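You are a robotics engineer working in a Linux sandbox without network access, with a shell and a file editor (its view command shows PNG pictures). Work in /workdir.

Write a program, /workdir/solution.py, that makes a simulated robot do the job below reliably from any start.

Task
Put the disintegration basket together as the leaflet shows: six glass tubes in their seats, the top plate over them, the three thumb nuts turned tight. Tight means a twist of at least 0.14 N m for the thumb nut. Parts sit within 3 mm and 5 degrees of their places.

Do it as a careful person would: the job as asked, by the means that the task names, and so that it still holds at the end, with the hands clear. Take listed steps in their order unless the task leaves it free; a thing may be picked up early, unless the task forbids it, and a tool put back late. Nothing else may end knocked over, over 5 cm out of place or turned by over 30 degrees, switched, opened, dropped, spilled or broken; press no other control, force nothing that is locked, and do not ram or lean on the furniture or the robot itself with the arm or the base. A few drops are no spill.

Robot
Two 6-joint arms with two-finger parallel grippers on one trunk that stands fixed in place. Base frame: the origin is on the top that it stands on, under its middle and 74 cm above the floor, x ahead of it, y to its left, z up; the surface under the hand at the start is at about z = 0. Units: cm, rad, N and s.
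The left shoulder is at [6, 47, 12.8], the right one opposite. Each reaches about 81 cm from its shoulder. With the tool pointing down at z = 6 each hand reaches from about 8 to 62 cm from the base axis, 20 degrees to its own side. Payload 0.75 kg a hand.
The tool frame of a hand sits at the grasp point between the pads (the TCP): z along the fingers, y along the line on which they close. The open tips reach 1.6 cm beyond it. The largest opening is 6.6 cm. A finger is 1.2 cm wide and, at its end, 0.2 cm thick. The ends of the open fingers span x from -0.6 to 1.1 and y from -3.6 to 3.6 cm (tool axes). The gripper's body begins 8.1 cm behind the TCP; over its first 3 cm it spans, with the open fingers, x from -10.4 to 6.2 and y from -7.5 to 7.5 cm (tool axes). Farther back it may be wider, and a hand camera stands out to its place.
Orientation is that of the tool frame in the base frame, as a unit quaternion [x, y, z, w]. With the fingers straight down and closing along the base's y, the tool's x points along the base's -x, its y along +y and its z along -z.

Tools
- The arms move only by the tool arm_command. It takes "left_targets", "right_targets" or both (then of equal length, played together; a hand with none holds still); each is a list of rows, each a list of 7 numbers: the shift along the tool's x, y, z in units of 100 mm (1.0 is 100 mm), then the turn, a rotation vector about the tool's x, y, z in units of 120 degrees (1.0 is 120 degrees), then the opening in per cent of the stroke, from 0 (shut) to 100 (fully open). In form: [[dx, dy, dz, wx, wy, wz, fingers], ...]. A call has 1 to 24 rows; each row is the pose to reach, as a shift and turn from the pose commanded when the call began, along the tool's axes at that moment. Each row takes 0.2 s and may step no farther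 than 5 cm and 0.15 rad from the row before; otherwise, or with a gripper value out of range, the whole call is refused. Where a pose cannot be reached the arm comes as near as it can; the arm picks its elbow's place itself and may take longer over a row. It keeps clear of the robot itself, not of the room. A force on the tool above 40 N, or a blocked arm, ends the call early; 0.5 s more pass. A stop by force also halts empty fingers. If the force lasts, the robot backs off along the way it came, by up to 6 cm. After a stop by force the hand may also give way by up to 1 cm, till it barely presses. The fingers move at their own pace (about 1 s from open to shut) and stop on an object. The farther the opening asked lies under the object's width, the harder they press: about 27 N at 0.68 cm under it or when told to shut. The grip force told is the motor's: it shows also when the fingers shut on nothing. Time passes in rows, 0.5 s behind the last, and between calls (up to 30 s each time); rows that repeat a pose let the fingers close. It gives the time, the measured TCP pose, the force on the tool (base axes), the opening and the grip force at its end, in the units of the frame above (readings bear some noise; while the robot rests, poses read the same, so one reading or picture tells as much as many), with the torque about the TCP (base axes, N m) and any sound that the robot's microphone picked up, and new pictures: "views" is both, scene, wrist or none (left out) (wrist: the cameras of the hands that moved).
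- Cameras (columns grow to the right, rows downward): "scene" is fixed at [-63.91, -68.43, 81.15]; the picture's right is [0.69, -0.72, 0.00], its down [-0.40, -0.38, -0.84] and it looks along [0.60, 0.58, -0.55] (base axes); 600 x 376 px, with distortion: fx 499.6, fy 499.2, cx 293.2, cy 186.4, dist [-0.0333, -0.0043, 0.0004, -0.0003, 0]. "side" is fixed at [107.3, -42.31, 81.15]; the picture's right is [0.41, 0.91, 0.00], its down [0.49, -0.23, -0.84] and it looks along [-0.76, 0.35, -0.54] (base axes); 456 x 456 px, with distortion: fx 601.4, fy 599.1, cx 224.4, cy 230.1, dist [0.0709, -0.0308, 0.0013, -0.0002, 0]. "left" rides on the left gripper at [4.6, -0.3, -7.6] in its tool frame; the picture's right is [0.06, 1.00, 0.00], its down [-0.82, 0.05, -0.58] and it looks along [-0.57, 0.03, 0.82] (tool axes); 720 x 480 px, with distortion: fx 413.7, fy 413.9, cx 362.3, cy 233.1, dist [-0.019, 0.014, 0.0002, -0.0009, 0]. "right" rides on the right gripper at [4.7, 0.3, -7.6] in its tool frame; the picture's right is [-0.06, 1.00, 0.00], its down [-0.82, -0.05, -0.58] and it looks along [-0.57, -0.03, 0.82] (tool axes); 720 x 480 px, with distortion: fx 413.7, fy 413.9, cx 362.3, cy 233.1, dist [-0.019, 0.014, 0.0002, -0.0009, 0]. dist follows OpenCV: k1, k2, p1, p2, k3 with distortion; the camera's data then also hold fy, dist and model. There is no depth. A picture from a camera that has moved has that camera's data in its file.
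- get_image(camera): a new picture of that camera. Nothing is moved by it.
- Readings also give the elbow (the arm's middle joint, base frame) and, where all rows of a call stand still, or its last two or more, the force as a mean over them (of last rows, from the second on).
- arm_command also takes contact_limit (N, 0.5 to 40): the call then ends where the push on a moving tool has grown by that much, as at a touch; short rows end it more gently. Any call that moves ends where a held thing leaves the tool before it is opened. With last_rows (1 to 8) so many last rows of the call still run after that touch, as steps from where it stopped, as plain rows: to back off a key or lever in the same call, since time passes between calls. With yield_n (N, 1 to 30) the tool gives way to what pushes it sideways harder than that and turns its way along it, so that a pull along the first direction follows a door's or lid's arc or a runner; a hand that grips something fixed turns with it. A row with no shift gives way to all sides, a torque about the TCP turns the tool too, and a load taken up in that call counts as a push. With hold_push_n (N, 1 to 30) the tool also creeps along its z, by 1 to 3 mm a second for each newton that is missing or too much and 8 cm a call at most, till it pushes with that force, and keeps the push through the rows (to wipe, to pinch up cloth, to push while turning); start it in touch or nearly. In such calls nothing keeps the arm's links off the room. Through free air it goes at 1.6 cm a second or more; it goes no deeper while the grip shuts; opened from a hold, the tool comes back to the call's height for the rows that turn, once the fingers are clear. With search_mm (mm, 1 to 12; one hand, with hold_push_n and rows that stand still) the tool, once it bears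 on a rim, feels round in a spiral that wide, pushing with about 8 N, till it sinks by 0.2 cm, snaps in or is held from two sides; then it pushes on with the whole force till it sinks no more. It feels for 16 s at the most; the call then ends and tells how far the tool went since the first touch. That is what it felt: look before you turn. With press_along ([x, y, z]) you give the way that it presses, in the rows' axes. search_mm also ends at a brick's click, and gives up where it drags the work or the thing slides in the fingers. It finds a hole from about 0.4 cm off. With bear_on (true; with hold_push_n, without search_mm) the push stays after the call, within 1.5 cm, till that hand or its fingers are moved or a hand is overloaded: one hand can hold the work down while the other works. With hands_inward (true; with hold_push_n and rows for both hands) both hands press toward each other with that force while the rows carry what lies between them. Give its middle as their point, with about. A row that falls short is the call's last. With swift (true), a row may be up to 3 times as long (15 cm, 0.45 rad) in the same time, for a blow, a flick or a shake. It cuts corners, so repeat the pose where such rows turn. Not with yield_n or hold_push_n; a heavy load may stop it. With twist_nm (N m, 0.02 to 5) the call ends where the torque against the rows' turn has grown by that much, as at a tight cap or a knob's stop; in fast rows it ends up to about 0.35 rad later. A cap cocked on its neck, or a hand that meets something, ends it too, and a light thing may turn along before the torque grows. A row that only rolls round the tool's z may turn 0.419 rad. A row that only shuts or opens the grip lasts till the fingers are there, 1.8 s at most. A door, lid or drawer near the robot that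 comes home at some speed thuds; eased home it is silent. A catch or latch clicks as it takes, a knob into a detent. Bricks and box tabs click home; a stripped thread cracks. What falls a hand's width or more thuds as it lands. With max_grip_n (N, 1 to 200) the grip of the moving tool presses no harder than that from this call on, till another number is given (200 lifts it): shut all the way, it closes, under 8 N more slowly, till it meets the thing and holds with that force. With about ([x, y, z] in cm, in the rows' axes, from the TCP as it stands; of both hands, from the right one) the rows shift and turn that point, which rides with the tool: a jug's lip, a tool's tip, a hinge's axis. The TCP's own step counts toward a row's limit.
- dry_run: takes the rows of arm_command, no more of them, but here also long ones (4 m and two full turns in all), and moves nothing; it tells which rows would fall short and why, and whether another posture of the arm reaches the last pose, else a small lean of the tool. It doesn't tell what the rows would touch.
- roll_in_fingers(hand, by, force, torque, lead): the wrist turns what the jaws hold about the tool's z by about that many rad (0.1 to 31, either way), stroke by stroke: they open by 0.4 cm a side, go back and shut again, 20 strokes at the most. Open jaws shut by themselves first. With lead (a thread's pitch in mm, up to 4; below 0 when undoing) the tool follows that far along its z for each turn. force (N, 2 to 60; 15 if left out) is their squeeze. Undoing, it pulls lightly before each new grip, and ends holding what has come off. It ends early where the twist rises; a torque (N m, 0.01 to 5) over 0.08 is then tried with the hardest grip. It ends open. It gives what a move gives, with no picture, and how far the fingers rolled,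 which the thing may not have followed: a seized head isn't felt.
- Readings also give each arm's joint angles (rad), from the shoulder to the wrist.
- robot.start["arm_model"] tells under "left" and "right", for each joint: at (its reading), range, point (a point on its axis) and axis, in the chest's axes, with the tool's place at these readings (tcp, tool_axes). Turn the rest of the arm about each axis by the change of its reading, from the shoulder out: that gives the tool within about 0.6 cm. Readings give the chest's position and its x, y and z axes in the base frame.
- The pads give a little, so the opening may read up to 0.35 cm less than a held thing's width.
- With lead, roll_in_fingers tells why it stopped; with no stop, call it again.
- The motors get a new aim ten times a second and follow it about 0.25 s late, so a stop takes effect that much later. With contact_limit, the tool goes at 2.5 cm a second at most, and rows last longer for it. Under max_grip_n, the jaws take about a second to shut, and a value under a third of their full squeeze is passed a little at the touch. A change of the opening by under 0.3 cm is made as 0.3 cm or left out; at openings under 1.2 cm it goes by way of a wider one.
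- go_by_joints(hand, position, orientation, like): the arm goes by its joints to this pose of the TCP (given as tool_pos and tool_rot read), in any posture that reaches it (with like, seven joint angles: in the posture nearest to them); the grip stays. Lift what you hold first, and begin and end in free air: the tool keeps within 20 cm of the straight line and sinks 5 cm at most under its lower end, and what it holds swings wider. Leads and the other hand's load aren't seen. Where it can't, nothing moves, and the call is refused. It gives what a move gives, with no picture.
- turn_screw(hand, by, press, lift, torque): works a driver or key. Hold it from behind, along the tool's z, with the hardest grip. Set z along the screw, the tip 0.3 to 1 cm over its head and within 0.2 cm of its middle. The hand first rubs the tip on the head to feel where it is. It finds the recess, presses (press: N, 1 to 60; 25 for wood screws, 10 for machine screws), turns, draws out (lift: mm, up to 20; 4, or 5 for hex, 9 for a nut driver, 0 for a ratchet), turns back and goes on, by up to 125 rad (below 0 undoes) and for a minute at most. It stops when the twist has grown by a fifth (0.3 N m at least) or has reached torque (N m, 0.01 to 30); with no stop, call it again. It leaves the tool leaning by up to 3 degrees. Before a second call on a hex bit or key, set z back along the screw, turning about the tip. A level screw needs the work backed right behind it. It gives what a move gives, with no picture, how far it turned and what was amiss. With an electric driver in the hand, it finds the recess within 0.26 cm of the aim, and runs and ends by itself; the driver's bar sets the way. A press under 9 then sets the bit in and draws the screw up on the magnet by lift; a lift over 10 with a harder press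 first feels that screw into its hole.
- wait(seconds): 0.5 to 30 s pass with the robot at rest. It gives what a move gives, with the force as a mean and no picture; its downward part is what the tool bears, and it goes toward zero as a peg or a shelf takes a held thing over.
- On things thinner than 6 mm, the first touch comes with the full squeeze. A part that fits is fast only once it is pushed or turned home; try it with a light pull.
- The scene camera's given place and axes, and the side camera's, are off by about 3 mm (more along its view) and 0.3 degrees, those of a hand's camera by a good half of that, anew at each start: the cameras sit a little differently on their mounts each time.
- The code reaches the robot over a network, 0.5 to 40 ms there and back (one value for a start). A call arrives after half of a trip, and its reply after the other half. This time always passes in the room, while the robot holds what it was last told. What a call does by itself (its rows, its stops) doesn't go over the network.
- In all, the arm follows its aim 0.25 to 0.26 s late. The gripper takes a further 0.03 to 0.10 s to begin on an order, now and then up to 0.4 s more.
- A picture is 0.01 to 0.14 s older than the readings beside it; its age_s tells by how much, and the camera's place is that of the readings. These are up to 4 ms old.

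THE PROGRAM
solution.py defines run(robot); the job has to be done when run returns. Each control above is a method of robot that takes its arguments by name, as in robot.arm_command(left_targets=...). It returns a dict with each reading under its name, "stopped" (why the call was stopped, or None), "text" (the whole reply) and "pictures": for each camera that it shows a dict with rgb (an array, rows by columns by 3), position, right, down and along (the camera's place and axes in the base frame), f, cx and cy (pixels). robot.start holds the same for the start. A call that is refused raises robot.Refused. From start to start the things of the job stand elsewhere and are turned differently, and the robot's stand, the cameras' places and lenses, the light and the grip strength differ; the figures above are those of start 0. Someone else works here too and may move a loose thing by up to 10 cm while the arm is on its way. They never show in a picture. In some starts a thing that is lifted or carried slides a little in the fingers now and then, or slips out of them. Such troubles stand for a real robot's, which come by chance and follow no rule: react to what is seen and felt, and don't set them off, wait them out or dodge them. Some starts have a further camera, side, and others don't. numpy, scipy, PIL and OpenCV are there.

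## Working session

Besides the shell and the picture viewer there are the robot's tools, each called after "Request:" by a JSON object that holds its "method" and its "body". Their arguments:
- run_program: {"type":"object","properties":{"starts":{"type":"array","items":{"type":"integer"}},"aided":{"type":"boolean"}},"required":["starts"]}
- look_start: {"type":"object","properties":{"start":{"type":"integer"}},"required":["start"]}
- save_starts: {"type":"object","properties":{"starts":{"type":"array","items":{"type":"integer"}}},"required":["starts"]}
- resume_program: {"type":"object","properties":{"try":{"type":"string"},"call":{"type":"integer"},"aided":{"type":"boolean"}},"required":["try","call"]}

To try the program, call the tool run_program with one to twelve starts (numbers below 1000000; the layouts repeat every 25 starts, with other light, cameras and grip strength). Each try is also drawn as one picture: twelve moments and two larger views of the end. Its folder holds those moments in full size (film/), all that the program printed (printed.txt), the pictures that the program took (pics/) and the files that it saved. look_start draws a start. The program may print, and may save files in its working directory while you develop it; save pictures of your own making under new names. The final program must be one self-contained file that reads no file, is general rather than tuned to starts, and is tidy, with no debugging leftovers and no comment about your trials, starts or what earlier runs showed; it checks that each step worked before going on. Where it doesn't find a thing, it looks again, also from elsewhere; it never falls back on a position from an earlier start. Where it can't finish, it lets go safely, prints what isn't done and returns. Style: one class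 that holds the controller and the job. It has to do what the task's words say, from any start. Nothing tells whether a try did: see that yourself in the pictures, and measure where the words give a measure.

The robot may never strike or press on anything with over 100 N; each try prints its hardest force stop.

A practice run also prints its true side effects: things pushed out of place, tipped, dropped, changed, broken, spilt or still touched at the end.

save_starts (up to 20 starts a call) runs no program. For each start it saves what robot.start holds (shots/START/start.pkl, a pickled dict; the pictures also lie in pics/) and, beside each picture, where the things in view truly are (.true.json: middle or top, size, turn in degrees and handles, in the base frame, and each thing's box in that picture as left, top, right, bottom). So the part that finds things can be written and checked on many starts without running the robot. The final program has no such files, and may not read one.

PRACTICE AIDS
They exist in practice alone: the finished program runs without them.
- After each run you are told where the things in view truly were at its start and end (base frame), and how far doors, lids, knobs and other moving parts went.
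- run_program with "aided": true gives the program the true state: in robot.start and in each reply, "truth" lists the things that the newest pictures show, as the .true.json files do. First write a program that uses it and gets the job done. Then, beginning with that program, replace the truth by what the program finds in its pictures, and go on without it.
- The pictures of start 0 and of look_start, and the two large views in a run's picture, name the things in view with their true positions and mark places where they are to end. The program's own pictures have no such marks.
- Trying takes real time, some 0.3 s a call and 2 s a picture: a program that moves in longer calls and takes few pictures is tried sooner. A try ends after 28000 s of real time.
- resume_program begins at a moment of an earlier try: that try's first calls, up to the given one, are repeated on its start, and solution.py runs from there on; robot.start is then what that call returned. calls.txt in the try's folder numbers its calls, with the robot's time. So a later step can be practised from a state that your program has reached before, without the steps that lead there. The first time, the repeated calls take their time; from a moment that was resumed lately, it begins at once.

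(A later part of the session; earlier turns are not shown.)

```bash
cd /workdir && cat src/p1*.py src/p2*.py
```

```text
"""Assemble a disintegration basket: six glass tubes, the top plate, three thumb nuts.

The arms' readings are off by several degrees, so the program first calibrates each arm on
pictures of the basket frame. Every part is then located with a hand camera by fitting its known
shape to the picture's edges, measured again in the fingers, and checked once it is in place.
Lengths are in cm, angles in rad; poses are 4 x 4 matrices in the base frame.
"""
import itertools
from contextlib import suppress
from types import SimpleNamespace as Record

import cv2
import numpy as np
from numpy.linalg import inv, norm
from scipy.optimize import least_squares
from scipy.spatial.transform import Rotation

HANDS = ('left', 'right')
X, Y, Z = np.eye(3)

# The parts. Frame and top plate share their pattern; z counts from a part's underside.
DISC_R, SEAT_RING, POST_RING = 4.6, 2.88, 3.95
SEAT_ANGLES = np.radians(np.arange(0, 360, 60))
POST_ANGLES = np.radians([90, 210, 330])
FRAME_TOP, SEAT_EDGE, SEAT_FLOOR, SEAT_R = 1.18, 1.06, 0.4, 1.26
POST_R, STUD_R, SHOULDER, POST_TOP = 0.395, 0.24, 7.55, 9.15
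PLATE_TOP, HOLE_R, EYE_R, STEM_R, STEM_TOP = 0.6, 1.285, 0.28, 0.595, 4.66
TUBE_R, BORE_R, TUBE_L, TUBE_TOP, TINT_R, BAND = 1.24, 1.05, 7.75, 8.15, 1.1, 0.28
NUT_R, NUT_H, FACE_R, COLLAR_R, COLLAR_H, THREAD_R, MOUTH_R = 0.98, 1.2, 0.9, 0.6, 0.4, 0.277, 0.33
PLATE_HOLDER, TUBE_HOLDER, BOARD_TOP = (19.0, 12.8), (17.0, 12.0), 0.8
PEGS, PEG_R, PEG_TOP = np.array([(x, y, 0) for x in (-5.8, 0, 5.8) for y in (-2.15, 3.45)]), 0.9, 2.0

# The arms' servos, per joint: half the friction dead band, and the sag per N m of gravity load.
DEAD_BAND = np.array([3.0, 13.0, 4.5, 2.0, 2.5, 2.5]) * 1e-3
SAG = np.array([0.0, 2.7, 2.5, 15.0, 5.0, 0.0]) * 1e-3
JOINTS = [0, 1, 3, 4, 5, 6]
SHOULDER_JOINT = np.arange(6) == 1
TIP, PAD_X, STROKE = 1.6, 0.35, 6.6


# ---------------------------------------------------------------------------------- geometry

def pose(rotation=None, position=(0, 0, 0)):
    T = np.eye(4)
    if rotation is not None:
        T[:3, :3] = rotation
    T[:3, 3] = position
    return T


def turn(vector):
    return cv2.Rodrigues(np.asarray(vector, float))[0]


def turn_vector(rotation):
    return Rotation.from_matrix(rotation).as_rotvec()


def nudge(step):
    """The pose of a small motion given as rotation vector and shift."""
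    return pose(turn(step[:3]), step[3:])


def flat_pose(x, y, z, yaw=0.0):
    return pose(turn(yaw * Z), (x, y, z))


def shifted(T, shift):
    return pose(T[:3, :3], T[:3, 3] + shift)


def apply(T, points):
    return np.asarray(points) @ T[:3, :3].T + T[:3, 3]


def difference(A, B):
    """Rotation vector and shift, in base axes, that take pose B to pose A."""
    return np.r_[turn_vector(A[:3, :3] @ B[:3, :3].T), A[:3, 3] - B[:3, 3]]


def blend(A, B, share):
    step = share * difference(B, A)
    return pose(turn(step[:3]) @ A[:3, :3], A[:3, 3] + step[3:])


def unit(v):
    return v / (norm(v, axis=-1, keepdims=True) + 1e-12)


def polar(angle, radius=1.0, z=0.0):
    return np.array([radius * np.cos(angle), radius * np.sin(angle), z])


def heading(v):
    return np.arctan2(v[1], v[0])


def wrap(angle, period=2 * np.pi):
    return (angle + period / 2) % period - period / 2


def nearest_rotation(matrix):
    u, _, v = np.linalg.svd(matrix)
    return u @ v


def align(a, b):
    """The least rotation that takes direction a to direction b."""
    axis = np.cross(a, b)
    if norm(axis) < 1e-9:
        return np.eye(3) if a @ b > 0 else turn(np.pi * unit(np.cross(a, (0.6, 0.8, 0.0))))
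    return turn(unit(axis) * np.arctan2(norm(axis), a @ b))


def axis_pose(position, axis):
    return pose(align(Z, unit(np.asarray(axis, float))), position)


def downward(yaw, pitch=0.0):
    """Tool axes with the fingers down and the camera facing yaw; pitch swings the fingers back."""
    return turn(yaw * Z) @ np.diag([-1.0, 1.0, -1.0]) @ turn(pitch * Y)


# -------------------------------------------------------------------------------- kinematics

def make_chain(model, chest):
    axes = unit(np.array(model['axis'], float)[JOINTS])
    tool = pose(nearest_rotation(np.array(model['tool_axes']).T), np.add(model['tcp'], chest))
    points = np.array(model['point'])[JOINTS] + chest
    return Record(axes=axes, points=points, tool=tool, at=np.array(model['at'])[JOINTS],
                  limits=np.array(model['range'])[JOINTS], wrist=apply(inv(tool), points[4]),
                  upper=norm(points[2] - points[1]), fore=norm(points[4] - points[2]))


def forward(chain, q):
    """The tool's pose, and the direction and a point of each joint's axis."""
    R, t = np.eye(3), np.zeros(3)
    axes, points = np.empty((6, 3)), np.empty((6, 3))
    for j, angle in enumerate(q - chain.at):
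        axes[j], points[j] = R @ chain.axes[j], R @ chain.points[j] + t
        R = R @ turn(chain.axes[j] * angle)
        t = points[j] - R @ chain.points[j]
    return pose(R, t) @ chain.tool, axes, points


def jacobian(T, axes, points):
    return np.vstack([axes.T, np.cross(axes, T[:3, 3] - points).T])


def inverse(chain, goal, seed):
    """Joint angles near seed that give the pose, or None."""
    q = np.array(seed, float)
    for _ in range(30):
        T, axes, points = forward(chain, q)
        J = jacobian(T, axes, points)
        step = np.linalg.solve(J.T @ J + 1e-6 * np.eye(6), J.T @ difference(goal, T))
        size = np.abs(step).max()
        q += step * min(1.0, 0.5 / max(size, 1e-9))
        if size < 1e-5:
            return q if norm(difference(goal, T)) < 0.01 else None
    return None


def angle_about(axis, a, b):
    """The turn about axis that takes direction a nearest to direction b."""
    return np.arctan2(np.cross(a, b) @ axis, a @ b - (a @ axis) * (b @ axis))


def reach_angles(chain, wrist):
    """Heading and rise of the upper arm, and the elbow's bend, that put the wrist there; None if too far."""
    way = wrist - chain.points[1]
    a, b, d = chain.upper, chain.fore, norm(way)
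    if not 8 < d < a + b:
        return None
    rise = np.arcsin(way[2] / d) + np.arccos((a * a + d * d - b * b) / (2 * a * d))
    return np.array([heading(way), -rise, np.arccos((d * d - a * a - b * b) / (2 * a * b))])


def posture(chain, goal):
    """Joint angles, good to a few mrad, that give the pose with the elbow up and the wrist bent down."""
    angles = reach_angles(chain, apply(goal, chain.wrist))
    if angles is None:
        return None
    change = (angles - reach_angles(chain, chain.points[4])) * (chain.axes[0, 2], 1, 1)
    q = np.r_[wrap(chain.at[:3] + change), 0, 0, 0]
    T, axes, _ = forward(chain, q)
    q[3] = angle_about(axes[3], np.cross(axes[4], T[:3, 2]), goal[:3, 2])
    q[4] = np.arccos(np.clip(T[:3, 2] @ goal[:3, 2], -1, 1))
    bent = turn(q[3] * axes[3]) @ turn(q[4] * axes[4])
    q[5] = angle_about(bent @ axes[5], bent @ T[:3, 0], goal[:3, 0])
    return q


def gravity_load(chain, q):
    """A rough figure for the torque that the arm's own weight puts on each joint."""
    T, axes, p = forward(chain, q)
    masses = ((0.3 * p[1] + 0.7 * p[2], 0.8, 1), ((p[2] + p[4]) / 2, 0.7, 2), ((p[4] + T[:3, 3]) / 2, 0.9, 4))
    load = np.zeros(6)
    for centre, mass, last in masses:
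        load[:last + 1] += mass * (np.cross(centre - p, -0.0981 * Z) * axes).sum(1)[:last + 1]
    return load


# ------------------------------------------------------------------------------------- space
# A solid is a row: the inverse of its pose (12 numbers), its half sizes, and 1 if it is round about z.

def block(T, low, high, round_=False):
    low, high = np.asarray(low, float), np.asarray(high, float)
    return np.r_[inv(T @ pose(None, (low + high) / 2))[:3].ravel(), (high - low) / 2, round_]


def cylinder(T, radius, low, high):
    return block(T, (-radius, -radius, low), (radius, radius, high), True)


def rod(a, b, radius):
    return cylinder(axis_pose(a, np.subtract(b, a)), radius, -radius / 2, norm(np.subtract(b, a)) + radius / 2)


def distances(points, solids):
    """The signed distance from each point to the nearest solid."""
    nearest = np.full(len(points), 99.0)
    low, high = points.min(0), points.max(0)
    for solid in solids:
        M, half = solid[:12].reshape(3, 4), solid[12:15]
        centre = -M[:, 3] @ M[:, :3]
        if (np.maximum(low - centre, centre - high) - np.abs(M[:, :3].T) @ half).max() > 6:
            continue
        p = np.abs(points @ M[:, :3].T + M[:, 3])
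        gaps = np.c_[np.hypot(p[:, 0], p[:, 1]) - half[0], p[:, 2] - half[2]] if solid[15] else p - half
        outside = np.maximum(gaps, 0)
        nearest = np.minimum(nearest, np.sqrt((outside * outside).sum(1)) + np.minimum(gaps.max(1), 0))
    return nearest


def box_surface(low, high, spacing):
    grid = np.array(list(itertools.product(*(np.linspace(a, b, int((b - a) / spacing) + 2) for a, b in zip(low, high)))))
    return grid[(np.isclose(grid, low) | np.isclose(grid, high)).any(1)]


def cylinder_surface(radius, low, high, spacing=1.2):
    return np.array([polar(a, radius, z) for z in np.linspace(low, high, int((high - low) / spacing) + 2)
                     for a in np.linspace(0, 2 * np.pi, max(6, int(6.3 * radius / spacing)), endpoint=False)])


# The hand in tool axes. A finger is a row of sections (z, least and most x, inner and outer y).
FINGER_SECTIONS = np.array([(TIP, -0.15, 0.85, 0.0, 0.25), (-2.0, -1.5, 1.65, 0.3, 1.7), (-4.0, -2.8, 2.6, 0.45, 2.7),
                            (-5.5, -2.9, 2.8, 0.6, 2.8), (-7.5, -2.1, 2.1, 0.6, 2.8)])
HAND_BLOCKS = (((-3.2, -7.5, -11), (2.6, 7.5, -7.4)), ((2.6, -1.2, -10), (6.2, 1.2, -7.2)),
               ((-12, -2.6, -14), (-3.2, 2.6, -8.6)), ((-4, -4, -23), (4, 4, -11)))


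def finger_points(sections):
    """Points round one finger, its pad at y = 0."""
    return np.array([(x, y, z) for z, x0, x1, y0, y1 in sections for x in (x0, (x0 + x1) / 2, x1) for y in (y0, y1)])


FINE_SECTIONS = np.array([np.interp([-TIP, -1.1, -0.6, 0.0, 0.7, 1.4, 2.1, 3.0, 4.0, 5.5, 7.4], -FINGER_SECTIONS[:, 0], column)
                          for column in FINGER_SECTIONS.T]).T
FINGER_HULL, FINGER_SKIN = finger_points(FINGER_SECTIONS), finger_points(FINE_SECTIONS)
BODY_SKIN = np.vstack([box_surface(low, high, 2.4) for low, high in HAND_BLOCKS])


def hand_points(opening):
    """Points on the hand in tool axes; the fourth column is the room that each of them needs."""
    fingers = np.vstack([(FINGER_SKIN + (0, opening / 2, 0)) * (1, side, 1) for side in (-1, 1)])
    return np.vstack([np.c_[fingers, 0.12 + 0.08 * (TIP - fingers[:, 2])], np.c_[BODY_SKIN, np.full(len(BODY_SKIN), 1.0)]])


def arm_solids(chain, q, opening):
    T, _, points = forward(chain, q)
    fingers = [block(T, (x0, -y1 - opening / 2, b[0]), (x1, y1 + opening / 2, a[0]))
               for a, b in zip(FINE_SECTIONS, FINE_SECTIONS[1:]) for _, x0, x1, _, y1 in [(a + b) / 2]]
    return (fingers + [block(T, low, high) for low, high in HAND_BLOCKS]
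            + [rod(points[1], points[2], 6.0), rod(points[2], points[4], 4.0)])


TABLE = block(pose(), (-200, -200, -20), (200, 200, 0))
MAST = [cylinder(pose(), 5.5, 0, 12.5), rod((0, 0, 11), (-16, 0, 55), 3.0)]
LEAFLET_WIDTH, LEAFLET_LENGTH, LEAFLET_LEAN = 42.0, 30.5, np.radians(30)


def leaflet_face(foot):
    """The pose of the leaflet's face (z up along it) from that of the middle of its lower edge."""
    return foot @ pose(turn(LEAFLET_LEAN * Y))


def leaflet_solids(foot, width=LEAFLET_WIDTH):
    return [block(leaflet_face(foot), (-0.3, -width / 2, 0), (12, width / 2, LEAFLET_LENGTH))]


def seat_pose(basket, seat):
    return basket.pose @ pose(None, polar(SEAT_ANGLES[seat], SEAT_RING, SEAT_FLOOR))


def stud_pose(basket, stud):
    """The pose of a nut that is screwed home on this stud."""
    return basket.pose @ pose(None, polar(POST_ANGLES[stud], POST_RING, SHOULDER + PLATE_TOP))


def part_solids(part):
    T = part.pose
    if part.kind == 'tube':
        return [cylinder(T, TUBE_R, 0, TUBE_L)]
    if part.kind == 'nut':
        return [cylinder(T, NUT_R, 0, NUT_H)]
    if part.kind == 'plate':
        return [cylinder(T, DISC_R, 0, PLATE_TOP), cylinder(T, STEM_R, 0, STEM_TOP)]
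    posts = [T @ pose(None, polar(a, POST_RING)) for a in POST_ANGLES]
    solids = [cylinder(T, DISC_R, 0, FRAME_TOP)] + [cylinder(P, *post) for P in posts for post in ((POST_R, 0, SHOULDER), (STUD_R, 0, POST_TOP))]
    solids += [cylinder(seat_pose(part, seat), TUBE_R, 0, TUBE_L) for seat in part.filled]
    solids += [cylinder(stud_pose(part, stud), NUT_R, 0, NUT_H + 0.5 * (stud not in part.tight)) for stud in part.nuts]
    return solids + (part_solids(Record(kind='plate', pose=shifted(T, SHOULDER * Z))) if part.capped else [])


PART_SKIN = {'tube': cylinder_surface(TUBE_R, 0, TUBE_L),
             'nut': np.vstack([cylinder_surface(COLLAR_R, 0, 0.1, 0.5), cylinder_surface(NUT_R, COLLAR_H, NUT_H, 0.5)]),
             'plate': np.vstack([cylinder_surface(r, 0, PLATE_TOP, 0.9) for r in (DISC_R, 3.0, 1.5)]),
             'basket': np.vstack([cylinder_surface(r, 0, FRAME_TOP) for r in (DISC_R, 2.5)]
                                 + [cylinder_surface(POST_R, 2, POST_TOP, 2.0) + polar(a, POST_RING) for a in POST_ANGLES])}
```

```bash
cd /workdir && cat src/p5*.py
```

```text
# ------------------------------------------------------------------------------------ the job

CLEAR_Z = 9.3
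UNEXPLORED = [block(pose(), (-12, -44, 0), (38, 44, 10))]
SURVEY = ((20, 3, 0), (26, 13, 0), (29, 25, 0), (27, 38, 0), (18, 24, 1.4), (15, 33, 0), (2, 32, 0), (0, 21, 0), (12, 14, 0))
SLACK = {'tube': (0.02, 0.02, 0.001, 0.3, 0.3, 0.1), 'nut': (0.01, 0.01, 0.001, 0.3, 0.3, 0.03),
         'plate': (0.05, 0.05, 0.2, 1, 1, 0.3), 'basket': (0.003, 0.003, 0.2, 1, 1, 0.2)}


def other_hand(hand):
    return HANDS[1 - HANDS.index(hand)]


class Trouble(Exception):
    """A step did not work and has to be tried afresh."""


class BasketJob:
    """The controller of both arms, and the job."""

    def __init__(self, robot):
        self.robot = robot
        start = robot.start
        self.arms = {}
        for hand in HANDS:
            chain = make_chain(start['arm_model'][hand], np.array(start['chest position']))
            seen = make_view(start['pictures'][hand] if hand in start['pictures']
                             else robot.get_image(camera=hand)['pictures'][hand])
            self.arms[hand] = Record(
                chain=chain, q=chain.at.copy(), bias=np.zeros(6), fingers=STROKE, load=None, in_step=False,
                given_mount=inv(chain.tool) @ seen.pose, offsets=np.zeros(6), mount_error=np.zeros(6), tip_seen=None)
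        self.note(start)
        for arm in self.arms.values():
            arm.aim = arm.q - SAG * gravity_load(arm.chain, arm.q)
        self.random = np.random.default_rng(0)
        self.basket, self.surveys, self.setbacks = None, 0, 0
        self.parts, self.boards, self.doubtful, self.blanks = [], [], [], []
        self.leaflet = leaflet_solids(flat_pose(30, 0, 0), 64)
        self.unexplored = UNEXPLORED

    # ------------------------------------------------------------------------------ the arms

    def note(self, reply):
        """Take the readings of a reply."""
        for hand, arm in self.arms.items():
            q = np.array(reply[hand + '_joint angles'])[JOINTS]
            T, axes, points = forward(arm.chain, q)
            J = jacobian(T, axes, points)[3:]
            arm.q = q + J.T @ np.linalg.solve(J @ J.T + 100 * np.eye(3), reply[hand + '_tool_pos'] - T[:3, 3])
            arm.opening = reply[hand + '_opening']
            arm.force = np.array(reply[hand + '_contact_force'])
            arm.twist = -T[:3, 2] @ reply[hand + '_ft_torque']
        return reply

    def tool(self, hand, q=None):
        """The calibrated pose of the tool."""
        arm = self.arms[hand]
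        return forward(arm.chain, (arm.q if q is None else q) + arm.offsets)[0]

    def mount(self, hand):
        """The calibrated pose of the hand's camera in the tool frame."""
        arm = self.arms[hand]
        return arm.given_mount @ nudge(arm.mount_error)

    def shoulder(self, hand):
        return self.arms[hand].chain.points[1]

    def outward(self, hand, point):
        """The heading from the arm's shoulder to the point."""
        return heading(np.asarray(point)[:2] - self.shoulder(hand)[:2])

    def nearer_hand(self, point):
        return min(HANDS, key=lambda hand: norm((point - self.shoulder(hand))[:2]))

    def solve(self, hand, T, seed=None, spare=0.1):
        """Joint readings at which the tool has the pose T, with spare angle to limits and stretched joints, or None."""
        arm = self.arms[hand]
        q = posture(arm.chain, T) if seed is None else inverse(arm.chain, T, seed + arm.offsets)
        if q is None:
            return None
        q = q - arm.offsets
        low = np.maximum(arm.chain.limits[:, 0], (-9, -9, 0.2, -2.3, 0.2, -9))
        high = np.minimum(arm.chain.limits[:, 1], (9, 9, 9, 2.3, 9, 9))
        return q if (q > low + spare).all() and (q < high - spare).all() else None

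    def line(self, hand, goal, step=1.0, start=None):
        """Joint readings along the straight way to goal, or None where the arm cannot follow it."""
        q = self.arms[hand].q if start is None else start
        begin = self.tool(hand, q)
        way = difference(goal, begin)
        count = int(max(norm(way[3:]) / step, norm(way[:3]) / 0.1)) + 1
        path = []
        for k in range(1, count + 1):
            ahead = self.solve(hand, blend(begin, goal, k / count), q, 0.0)
            if ahead is None or np.abs(ahead - q).max() > 0.6:
                return None
            path.append(q := ahead)
        return path

    def sweep(self, hand, start, goal, step=3.0):
        """Joint readings along the straight way in joint space."""
        coarse = [self.tool(hand, start + s * (goal - start)) for s in np.linspace(0, 1, 7)]
        ways = np.array([difference(b, a) for a, b in zip(coarse, coarse[1:])])
        count = int(6 * max(norm(ways[:, 3:], axis=1).max() / step, norm(ways[:, :3], axis=1).max() / 0.125)) + 1
        return [start + (goal - start) * k / count for k in range(1, count + 1)]

    def resting_aim(self, hand, q):
        """The motors' aim that holds the arm at q with no friction at work."""
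        arm = self.arms[hand]
        return q + arm.bias - SAG * gravity_load(arm.chain, q)

    def follow(self, hand, path, learn=True, **options):
        """Drive through a list of joint readings, leading each joint by its sag and friction."""
        arm = self.arms[hand]
        aims, q, aim = [], arm.q, arm.aim
        sense = np.zeros(6)
        for ahead in path:
            moving = np.abs(ahead - q) > 0.0007
            sense = np.where(moving, np.sign(ahead - q), sense)
            aim = np.where(sense != 0, self.resting_aim(hand, ahead) + sense * DEAD_BAND, aim)
            aims.append(aim)
            q = np.where(moving, ahead, q)
        self.send(hand, aims + [aim], **options)
        if learn:
            arm.bias = np.clip(arm.bias + np.where(sense != 0, 0.6 * np.clip(path[-1] - arm.q, -0.03, 0.03), 0), -0.05, 0.05)

    def send(self, hand, aims, **options):
        """Send motor aims as rows of arm_command."""
        arm = self.arms[hand]
        begin = last = forward(arm.chain, arm.aim)[0]
        steps = []
        for aim in aims:
            goal = forward(arm.chain, aim)[0]
            way = difference(goal, last)
            count = int(max(norm(way[3:]) / 4.8, norm(way[:3]) / 0.145)) + 1
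            steps += [blend(last, goal, k / count) for k in range(1, count + 1)]
            last = goal
        arm.aim = aims[-1]
        for first in range(0, len(steps), 24):
            moves = [inv(begin) @ T for T in steps[first:first + 24]]
            self.command(hand, [(M, arm.fingers) for M in moves], **options)
            begin = begin @ moves[-1]

    def command(self, hand, moves, **options):
        """One call of arm_command; each move is a pose in the tool frame and an opening."""
        arm = self.arms[hand]
        rows = [[*map(float, np.r_[M[:3, 3] / 10, turn_vector(M[:3, :3]) / np.radians(120), 100 * width / STROKE])]
                for M, width in moves]
        try:
            reply = self.note(self.robot.arm_command(**{hand + '_targets': rows}, **options))
        except self.robot.Refused as refusal:
            reply = {'stopped': str(refusal)}
        if reply['stopped'] or 'out of reach' in reply['text']:
            arm.aim, arm.in_step = arm.q.copy(), False
        if reply['stopped']:
            raise Trouble(reply['stopped'])

    def jump(self, hand, q):
        """Go by joints to these readings; this also makes the motors' aim known exactly."""
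        arm = self.arms[hand]
        aim = q - SAG * gravity_load(arm.chain, q) + np.sign(q - arm.q) * DEAD_BAND
        T = forward(arm.chain, aim)[0]
        try:
            reply = self.note(self.robot.go_by_joints(
                hand=hand, position=T[:3, 3].tolist(), orientation=Rotation.from_matrix(T[:3, :3]).as_quat().tolist(),
                like=np.insert(aim, 2, 0.0).tolist()))
        except self.robot.Refused:
            return
        arm.in_step = not reply['stopped']
        arm.aim, arm.bias = aim if arm.in_step else arm.q.copy(), np.zeros(6)

    def move(self, hand, goal, step=1.0, **options):
        """Move the tool straight to a pose."""
        path = self.line(hand, goal, step)
        if path is None:
            raise Trouble('a pose is out of reach')
        self.follow(hand, path, **options)

    def settle(self, hand, goal, within=0.05, point=(0, 0, 0), height=0.15, tries=7):
        """Move to a pose and correct until the given point of the tool lies close to its place."""
        for _ in range(tries):
            now = self.tool(hand)
            miss = apply(goal, point) - apply(now, point)
            if norm(miss[:2]) < within and abs(miss[2]) < height and norm(difference(goal, now)[:3]) < 0.015:
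                break
            self.move(hand, goal)
            within *= 1.1

    def steady(self, hand, q):
        """Work against the slow creep of an arm that is to stay in the posture q."""
        arm = self.arms[hand]
        if norm(difference(self.tool(hand, q), self.tool(hand))[3:]) > 0.12:
            self.send(hand, [arm.aim + 0.7 * (q - arm.q)])

    def joint_steps(self, hand, goal, point):
        """The steps of waist, shoulder, wrist and roll that bring a point of the tool, and its heading, to those of goal.

        Also gives how far the step of each joint takes the point.
        """
        arm = self.arms[hand]
        T, axes, points = forward(arm.chain, arm.q + arm.offsets)
        J = jacobian(T @ pose(None, point), axes, points)[2:] * (1, 1, 0, 0, 1, 1)
        steps = np.linalg.lstsq(J, difference(goal @ pose(None, point), T @ pose(None, point))[2:])[0]
        return steps, (J[1:] * steps).T

    def stir(self, hand, point):
        """Take a point of the tool round a small circle, keeping up its push."""
        aim, T = self.arms[hand].aim, self.tool(hand)
        circle = [polar(angle, 0.35 * min(1, angle / 4)) for angle in 0.8 * np.arange(1, 15)]
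        self.send(hand, [aim + self.joint_steps(hand, shifted(T, off), point)[0] for off in circle] + [aim] * 2)

    def sink(self, hand, goal, point, depth):
        """Lower a point of the tool through its place in goal and on by depth; gives how far below that place it got.

        The point is lined up first. Then the shoulder alone moves, since each joint that moves adds scatter.
        A part that comes down on a rim is stirred till it drops in.
        """
        arm = self.arms[hand]
        eased, stirs = False, 0
        for attempt in range(8):
            steps, ways = self.joint_steps(hand, goal, point)
            if norm(ways[0] + ways[4]) > 0.04 + 0.02 * eased + 0.008 * attempt or abs(steps[5] - steps[0]) > 0.008:
                self.follow(hand, [arm.q + steps * (1, 0, 0, 0, 1, 1)])
                eased = False
            elif eased:
                break
            else:
                self.send(hand, [np.where(SHOULDER_JOINT, arm.aim, self.resting_aim(hand, arm.q))] * 2)
                eased = True
        level, angle = apply(goal, point)[2], arm.q[1] + steps[1]
        for down in np.arange(0.3, depth + 0.5, 0.25):
            lower = np.where(SHOULDER_JOINT, angle - down * steps[1] / ways[1, 2], arm.q)
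            self.send(hand, [np.where(SHOULDER_JOINT, self.resting_aim(hand, lower) + DEAD_BAND, arm.aim)] * 2)
            sunk = level - apply(self.tool(hand), point)[2]
            while sunk < min(down - 0.45, 0.43) and (stirs := stirs + 1) <= 3:
                self.stir(hand, point)
                sunk = level - apply(self.tool(hand), point)[2]
            if sunk > depth - 0.1 or down - sunk > 0.45:
                break
        return sunk

    def grip(self, hand, width, **options):
        """Set the fingers to a width, with the arm at ease so that it does not creep; gives the opening reached."""
        arm = self.arms[hand]
        self.send(hand, [self.resting_aim(hand, arm.q)])
        arm.fingers = float(np.clip(width, 0, STROKE))
        self.command(hand, [(np.eye(4), arm.fingers)] * 3, **options)
        return arm.opening

    def roll(self, hand, angle, width, pace=0.41, rest=0, **options):
        """Set the fingers to a width, then turn the tool about its own z by the last joint alone."""
        arm = self.arms[hand]
        turns = np.linspace(0, angle, int(np.ceil(abs(angle) / pace)) + 1)
        seed = arm.aim + np.eye(6)[5] * angle * (arm.chain.axes[5] @ arm.chain.tool[:3, 2])
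        arm.aim = inverse(arm.chain, forward(arm.chain, arm.aim)[0] @ flat_pose(0, 0, 0, angle), seed)
        arm.fingers = width
        self.command(hand, [(flat_pose(0, 0, 0, part), width) for part in [*turns] + [angle] * rest], **options)

    # ------------------------------------------------------------------------- keeping clear

    def fixtures(self, margin=1.0):
        """What stands on the table other than the parts, with the margin that the robot keeps round the arms' bases."""
        bases = [flat_pose(*self.shoulder(hand)[:2], 0) for hand in HANDS]
        sizes = ((11 + margin, 0, 5), (10 + margin, 0, 9), (7.5, 0, 16))
        return MAST + self.leaflet + [cylinder(base, *size) for base in bases for size in sizes]

    def things(self, skip=None):
        """The solids of all that stands on the table, but for the part skip and what the hands hold."""
        left_out = [skip] + [arm.load for arm in self.arms.values()]
        parts = [part for part in self.parts if not any(part is other for other in left_out)]
        return self.fixtures() + self.boards + [solid for part in parts for solid in part_solids(part)]

    def obstacles(self, hand, skip=None):
        """The solids that this hand has to keep clear of."""
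        other = self.arms[other_hand(hand)]
        return [TABLE] + self.unexplored + self.things(skip) + arm_solids(other.chain, other.q + other.offsets, other.opening)

    def skin(self, hand, opening=None):
        """The points of the hand and of its load, in tool axes, with the room that each needs."""
        arm = self.arms[hand]
        points = hand_points(max(arm.opening, arm.fingers) if opening is None else opening)
        if arm.load is None:
            return points
        carried = apply(arm.load.held, PART_SKIN[arm.load.kind])
        return np.vstack([points, np.c_[carried, np.full(len(carried), 0.4)]])

    def room(self, hand, postures, skin, solids):
        """The least spare room that hand and forearm have in these postures."""
        arm = self.arms[hand]
        points, needs = [], []
        for q in postures:
            T, _, joints = forward(arm.chain, q + arm.offsets)
            points += [apply(T, skin[:, :3]), np.linspace(joints[2], joints[4], 8)]
            needs += [skin[:, 3], np.full(8, 5.0)]
        return (distances(np.vstack(points), solids) - np.concatenate(needs)).min()

    def route(self, hand, goal):
        """A clear way to the posture goal as a list of joint readings, or None.

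        It leads over the tops of all parts where it can, since one may have been moved since it was seen.
        """
        start = self.arms[hand].q
        skin, solids = self.skin(hand), self.obstacles(hand)
        ends = [min(0.5, self.room(hand, [q], skin, solids) - 0.1) for q in (start, goal)]
        far = norm(difference(self.tool(hand, goal), self.tool(hand)) * (6, 6, 6, 1, 1, 0)) > 4
        first, last = (far * max(0, CLEAR_Z + 0.7 - apply(self.tool(hand, q), skin[:, :3])[:, 2].min()) for q in (start, goal))

        def raised(q, height):
            T = self.tool(hand, q)
            inward = polar(self.outward(hand, T[:3, 3]), -1.0)
            tries = (self.solve(hand, shifted(T, height * (Z + back * inward)), q) for back in (0, 0.4, 0.8))
            return next((found for found in tries if found is not None), None) if height else q

        def exits(q):
            T = self.tool(hand, q)
            inward = polar(self.outward(hand, T[:3, 3]), -1.0)
            ways = itertools.product((-T[:3, 2], unit(Z + inward), unit(Z + 3 * inward), Z), (6, 11))
            return [found for way, length in ways if (found := self.solve(hand, shifted(T, length * way), q)) is not None]

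        def clear(a, b):
            need = min([0.5] + ends[:1] * (a is start) + ends[1:] * (b is goal))
            return self.room(hand, self.sweep(hand, a, b, 1.5), skin, solids) >= need

        def detours():
            for more in (0, 3, 7, 12):
                yield [raised(start, first + more), raised(goal, last + more)]
            for height in (0, 4, 8):
                yield from ([raised(start, height)], [raised(goal, height)], [raised(start, height), raised(goal, height)])
            home = self.home(hand)
            yield from ([raised(start, a), home, raised(goal, b)] for a in (first + 2, 0) for b in (last + 2, 0))
            for a, b in itertools.product([q for q in exits(start) if clear(start, q)], [q for q in exits(goal) if clear(q, goal)][:3]):
                yield from ([a, b], [a, home, b])
            for aside in np.random.default_rng(self.setbacks).normal(0, (0.3, 0.2, 0.2, 0.4, 0.2, 0.8), (30, 6)):
                middle = (start + goal + home) / 3 + aside
                yield [raised(start, 5), self.solve(hand, self.tool(hand, middle), middle), raised(goal, 5)]

        for vias in detours():
            stops = [start, *(via for via in vias if via is not start and via is not goal), goal]
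            legs = list(zip(stops, stops[1:]))
            if all(via is not None for via in vias) and all(clear(a, b) for a, b in legs):
                return [q for a, b in legs for q in self.sweep(hand, a, b) + [b]][:-1]
        return None

    def travel(self, hand, goal, opening=None):
        """Go to a posture round all that is known to stand in the way."""
        arm = self.arms[hand]
        if opening is not None:
            arm.fingers = opening
        path = None if goal is None else self.route(hand, goal)
        if path is None:
            raise Trouble('there is no clear way for the arm')
        self.follow(hand, path)
        if not arm.in_step and self.room(hand, [goal], self.skin(hand), self.obstacles(hand)) > 1.0:
            self.jump(hand, goal)

    def home(self, hand):
        """The posture in which the arm waits, high over its own side."""
        shoulder = self.shoulder(hand)
        way = -np.sign(shoulder[1]) * 0.75
        return self.solve(hand, pose(downward(way), (*(shoulder + polar(way, 19))[:2], 27)))

    def park(self, hand):
        if np.abs(self.arms[hand].q - self.home(hand)).max() > 0.15:
            self.travel(hand, self.home(hand))

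    def effort(self, hand, q):
        """How far the posture is from the present one and from easy ones."""
        return (0.3 * norm(q - self.arms[hand].q) + 0.3 * abs(q[3]) + 0.15 * abs(q[5])
                + 3 * max(0.6 - q[2], 0) + 3 * max(0.7 - q[4], 0))
```

```bash
cd /workdir && cat src/p6*.py
```

```text
    # -------------------------------------------------------------------------------- looking

    def look(self, hand):
        """A new picture of the hand's camera, with the calibrated pose of the camera."""
        arm = self.arms[hand]
        view = make_view(self.robot.get_image(camera=hand)['pictures'][hand])
        q = inverse(arm.chain, view.pose @ inv(arm.given_mount), arm.q)
        if q is not None:
            arm.q = q
        view.hand, view.q, view.opening = hand, arm.q.copy(), arm.opening
        return self.place_view(view)

    def place_view(self, view):
        view.mount = self.mount(view.hand)
        view.tool = self.tool(view.hand, view.q)
        view.pose = view.tool @ view.mount
        return view

    def viewpoint(self, hand, target, distance, yaw, pitch=0.0, angle=0.42):
        """The tool pose that shows target at this distance, angle away from the tool's z."""
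        R = downward(yaw, pitch)
        sight = R @ (-np.sin(angle), 0, np.cos(angle))
        return pose(R, np.asarray(target) - distance * sight - R @ self.mount(hand)[:3, 3])

    def observe(self, hand, target, distance, swing=0.0, pitch=0.0, angle=0.42, opening=STROKE):
        """Take a picture of target from as near to the wished viewpoint as there is room; None if there is none."""
        arm = self.arms[hand]
        opening = None if arm.load else opening
        skin, solids = self.skin(hand, opening), self.obstacles(hand)
        changes = itertools.product((0, 0.5, -0.5, 1.0, -1.0, 1.6, -1.6, 2.4, -2.4), (0, -0.2, 0.2, -0.4, 0.4, -0.65), (0, 3, 7))
        for turned, tipped, farther in sorted(changes, key=lambda c: abs(c[0]) + 2 * abs(c[1]) + 0.25 * c[2]):
            yaw = self.outward(hand, target) + swing + turned
            q = self.solve(hand, self.viewpoint(hand, target, distance + farther, yaw, pitch + tipped, angle), spare=0.15)
            if q is not None and self.room(hand, [q], skin, solids) > 0.7:
                self.travel(hand, q, opening)
                return self.look(hand)
        return None

    # --------------------------------------------------------------------------- calibration

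    def calibrate(self):
        """Calibrate both arms on pictures of the frame, again if it has moved meanwhile."""
        for hand in HANDS:
            self.travel(hand, self.home(hand), STROKE)
        for attempt in range(3):
            sightings = []
            for hand in HANDS:
                sightings += self.sight_frame(hand, sightings, 0.25 * attempt)
                self.park(hand)
            place, misfit = self.adjust_arms(sightings)
            if misfit < 1.3:
                break
        self.basket = Record(kind='basket', pose=place, filled=set(), capped=False, nuts=set(), tight=set())

    def sight_frame(self, hand, earlier, swing):
        """Fitted pictures of the frame from all round."""
        side = np.sign(self.shoulder(hand)[1])
        views, sightings = [], []
        guess = earlier[-1].pose if earlier else None
        for spot in ((20, 0, 1), (20, 8 * side, 1), (20, -8 * side, 1), (12, 0, 1), (28, 0, 1)):
            view = self.observe(hand, spot if guess is None else guess[:3, 3], 30, swing, 0.1)
            fit = view and find_disc(view, 'frame', (2, -24, 40, 24))
            if fit:
                break
        else:
            raise Trouble('the basket frame was not found')
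        guess = fit.pose if guess is None else guess
        for turned, pitch, distance in ((0, 0, 23), (1.2, 0, 22), (0.6, -0.35, 24), (0, 0.3, 21), (-0.6, -0.35, 24),
                                        (-1.3, 0, 22), (0, -0.45, 27), (None, 0, 0)):
            if fit:
                thirds = round(wrap(heading(guess[:3, 0]) - heading(fit.pose[:3, 0])) / (2 * np.pi / 3))
                fit = fit_model([view], fit.pose @ flat_pose(0, 0, 0, thirds * 2 * np.pi / 3), frame_edges, (2, 2))
                spread = inv(fit.information) + np.diag([0.0015] * 3 + [0.03] * 3) ** 2
                sightings.append(Record(hand=hand, q=view.q, pose=fit.pose, seen=inv(view.pose) @ fit.pose,
                                        weight=np.linalg.cholesky(inv(spread)).T))
                views.append(view)
            if turned is not None:
                centre = sightings[-1].pose[:3, 3] * (1, 1, 0) + Z
                view = self.observe(hand, centre, distance, side * turned + swing, pitch, 0.45)
                fit = view and find_disc(view, 'frame', around(centre, 9))
        self.arms[hand].tip_seen = see_fingertips(views)
        return sightings

    def adjust_arms(self, sightings):
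        """Find each arm's joint offsets and camera mount that make all sightings agree; gives the frame's pose."""
        guess = sightings[-1].pose
        spread = np.array([0.04, 0.015, 0.015, 0.06, 0.03, 0.05] + [0.003] * 3 + [0.15] * 3)

        def place(x):
            return flat_pose(guess[0, 3] + x[24], guess[1, 3] + x[25], 0, heading(guess[:3, 0]) + x[26])

        def misfit(x):
            out = []
            for k, (hand, arm) in enumerate(self.arms.items()):
                errors = x[12 * k:12 * k + 12]
                mount = arm.given_mount @ nudge(errors[6:])
                for s in sightings:
                    if s.hand == hand:
                        seen = forward(arm.chain, s.q + errors[:6])[0] @ mount @ s.seen
                        out.append(s.weight @ difference(inv(seen) @ place(x), np.eye(4)))
                out.append(errors / spread)
                if arm.tip_seen is not None:
                    out.append((apply(mount, arm.tip_seen) - (PAD_X, 0, TIP)) / 0.01)
            return np.concatenate(out)

        scale = np.r_[spread, spread, 1, 1, 0.05]
        x = least_squares(misfit, np.zeros(27), x_scale=scale, max_nfev=5).x
        result = least_squares(misfit, x, x_scale=scale, loss='soft_l1', f_scale=2.0, max_nfev=5)
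        for k, arm in enumerate(self.arms.values()):
            arm.offsets, arm.mount_error = result.x[12 * k:12 * k + 6], result.x[12 * k + 6:12 * k + 12]
        return place(result.x), np.sqrt(np.mean(result.fun ** 2))


    # ------------------------------------------------------------------- where the parts are

    def surface(self, point):
        """The spot under the point on the table or on a holder."""
        return np.array([*point[:2], BOARD_TOP * (distances(np.array([(*point[:2], 0.4)]), self.boards)[0] < 0)])

    def stood_up(self, T):
        """The pose set level on its surface if it is nearly so."""
        return pose(align(T[:3, 2], Z) @ T[:3, :3], self.surface(T[:3, 3])) if T[2, 2] > 0.993 else T

    def loose(self, kind):
        return [part for part in self.parts if part.kind == kind]

    def forget(self, part):
        self.parts = [other for other in self.parts if other is not part]

    def survey(self):
        """Look over the whole table and list the loose parts anew."""
        again, self.surveys = self.surveys > 0, self.surveys + 1
        self.unexplored, self.parts, views = UNEXPLORED, [], []
        for hand in HANDS:
            self.park(hand)
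        for hand in HANDS:
            side, off = np.sign(self.shoulder(hand)[1]), self.random.uniform(-2, 2, 3) * (1, 1, 0) * again
            views += [view for x, y, swing in SURVEY if (view := self.observe(hand, off + (x, y * side, 2), 32, swing * side, 0.15))]
            self.park(hand)
        foot = find_leaflet(views)
        self.leaflet = self.leaflet if foot is None else leaflet_solids(foot, LEAFLET_WIDTH + 5)
        self.boards = find_holders(views)
        self.parts = [self.basket]
        if again:
            self.find_basket()
        discs = [cylinder(self.basket.pose, DISC_R, 0, 13)]
        for view in views if not self.basket.capped else ():
            fit = find_disc(view, 'plate', around(on_level(view, view.centre, 1)[0], 13), 0.5)
            if fit and distances(fit.pose[None, :3, 3], discs)[0] > 2:
                self.parts.append(Record(kind='plate', pose=fit.pose))
                discs.append(cylinder(fit.pose, DISC_R, -1, 10))
                break
        if len(self.basket.filled) < 6:
            self.parts += [Record(kind='tube', pose=self.stood_up(T)) for T in find_tubes(views, TABLE_AREA, self.fixtures(0) + discs)]
        taken = self.fixtures(0) + discs + [solid for tube in self.loose('tube') for solid in part_solids(tube)]
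        spots = [(merit - 0.1 * sum(norm(spot[:2] - blank[:2]) < 1.5 for blank in self.blanks), spot)
                 for spot, merit in nut_candidates(views, TABLE_AREA)
                 if distances(np.array([spot + 1.4 * Z]), taken + [peg for peg in self.boards if peg[15]])[0] > 0.8]
        nuts = [Record(kind='nut', pose=pose(None, self.surface(spot)), merit=merit, expected=None)
                for merit, spot in sorted(spots, key=lambda pair: -pair[0])]
        missing = 3 - len(self.basket.nuts)
        self.parts += nuts[:missing]
        self.doubtful, self.unexplored = [nut for nut in nuts[missing:missing + 5] if nut.merit > 0.2], []

    def find_basket(self):
        """Find the basket afresh, and see which of its seats and studs are taken."""
        basket, views = self.basket, []
        centre = basket.pose[:3, 3] + 4 * Z
        hand = self.nearer_hand(centre)
        for swing in (0, 0.9, -0.9):
            view = self.observe(hand, centre, 30, swing, 0.1)
            for reach, step, yaws in ((2.0, 0.1, range(-30, 31, 5)), (11, 0.2, range(-60, 61, 5))) if view and not views else ():
                fit = locate(view, [basket.pose @ flat_pose(0, 0, 0, yaw) for yaw in np.radians(yaws)], model_of(basket),
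                             square_grid(reach, step), SLACK['basket'])
                if fit.score > 0.6:
                    basket.pose, views = fit.pose, [view]
                    break
        if not views:
            raise Trouble('the basket was not found')
        views = [view for swing in (0.5, -0.8) if (view := self.observe(hand, basket.pose[:3, 3] + 6 * Z, 22, swing, 0.2))] or views
        self.relocate(basket, views[-1])
        shows, taken, places = ((nut_on_stud, basket.nuts, {0, 1, 2} - basket.tight) if basket.capped
                                else (tube_in_seat, basket.filled, range(6)))
        for place in places:
            seen = {shows(view, basket, place) for view in views}
            if True in seen:
                taken.add(place)
            elif False in seen:
                taken.discard(place)
        self.park(hand)

    def relocate(self, part, view, reach=1.2):
        """Measure a part's place afresh; it has to be near where it was. A flat view cannot tell how far off a nut is."""
        load = self.arms[view.hand].load
        yaws = (0, 0.08, -0.08) if part.kind in ('basket', 'plate') else (0,)
        shifts, sight = square_grid(reach, 0.08), unit((view.pose - part.pose)[:3, 3])
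        if part.kind == 'nut' and sight[2] < 0.6:
            shifts = shifts @ align(Z, sight).T
        view = beside(view, load) if load else view
        fit = locate(view, [part.pose @ flat_pose(0, 0, 0, yaw) for yaw in yaws], model_of(part), shifts, SLACK[part.kind])
        if fit.score < 0.5 or fit.count < 30:
            raise Trouble(f'the {part.kind} is not where it was')
        part.pose = fit.pose
        if part is self.basket and part.capped:
            T = fit_model([view], fit.pose, model_of(part), (4, 3, 2, 2), (0.02, 0.02, 0.2, 1, 1, 0.2)).pose
            part.pose = flat_pose(*apply(T, TUBE_TOP * Z) - TUBE_TOP * Z, heading(T[:3, 0]))
        return fit

    def see_load(self, view):
        """Measure how the part lies in the fingers; it may have slid along their pads."""
        arm = self.arms[view.hand]
        load = arm.load
        if abs(arm.opening - load.width) > 0.25:
            raise Trouble(f'the {load.kind} has slipped out')
        slack = {'tube': (0.05, 0.05, 0.001, 0.3, 0.3, 0.1), 'nut': (0.01, 0.01, 0.001, 0.3, 0.3, 0.02), 'plate': FREE}[load.kind]
        across, along = square_grid(0.32, 0.04) @ view.tool[:3, :3].T, square_grid(1.0, 0.08) @ view.tool[:3, [0, 2, 1]].T
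        tilts = [0.0] if load.kind == 'nut' else np.arange(-0.3, 0.31, 0.03)
        tilted = [view.tool @ pose(turn(tilt * Y), 1.2 * Z) @ pose(None, -1.2 * Z) @ load.held for tilt in tilts]
        fit = locate(view, [view.tool @ load.held], model_of(load), across, slack)
        for shifts, enough in ((across, 0.8), (along, 0.62)):
            if fit.score < enough:
                slid = locate(view, tilted, model_of(load), shifts, slack)
                fit = slid if slid.score * slid.count > (fit.score + 0.1) * fit.count else fit
        if fit.score < 0.45:
            raise Trouble(f'the {load.kind} is not seen in the fingers')
        load.held = inv(view.tool) @ fit.pose
        return fit
```

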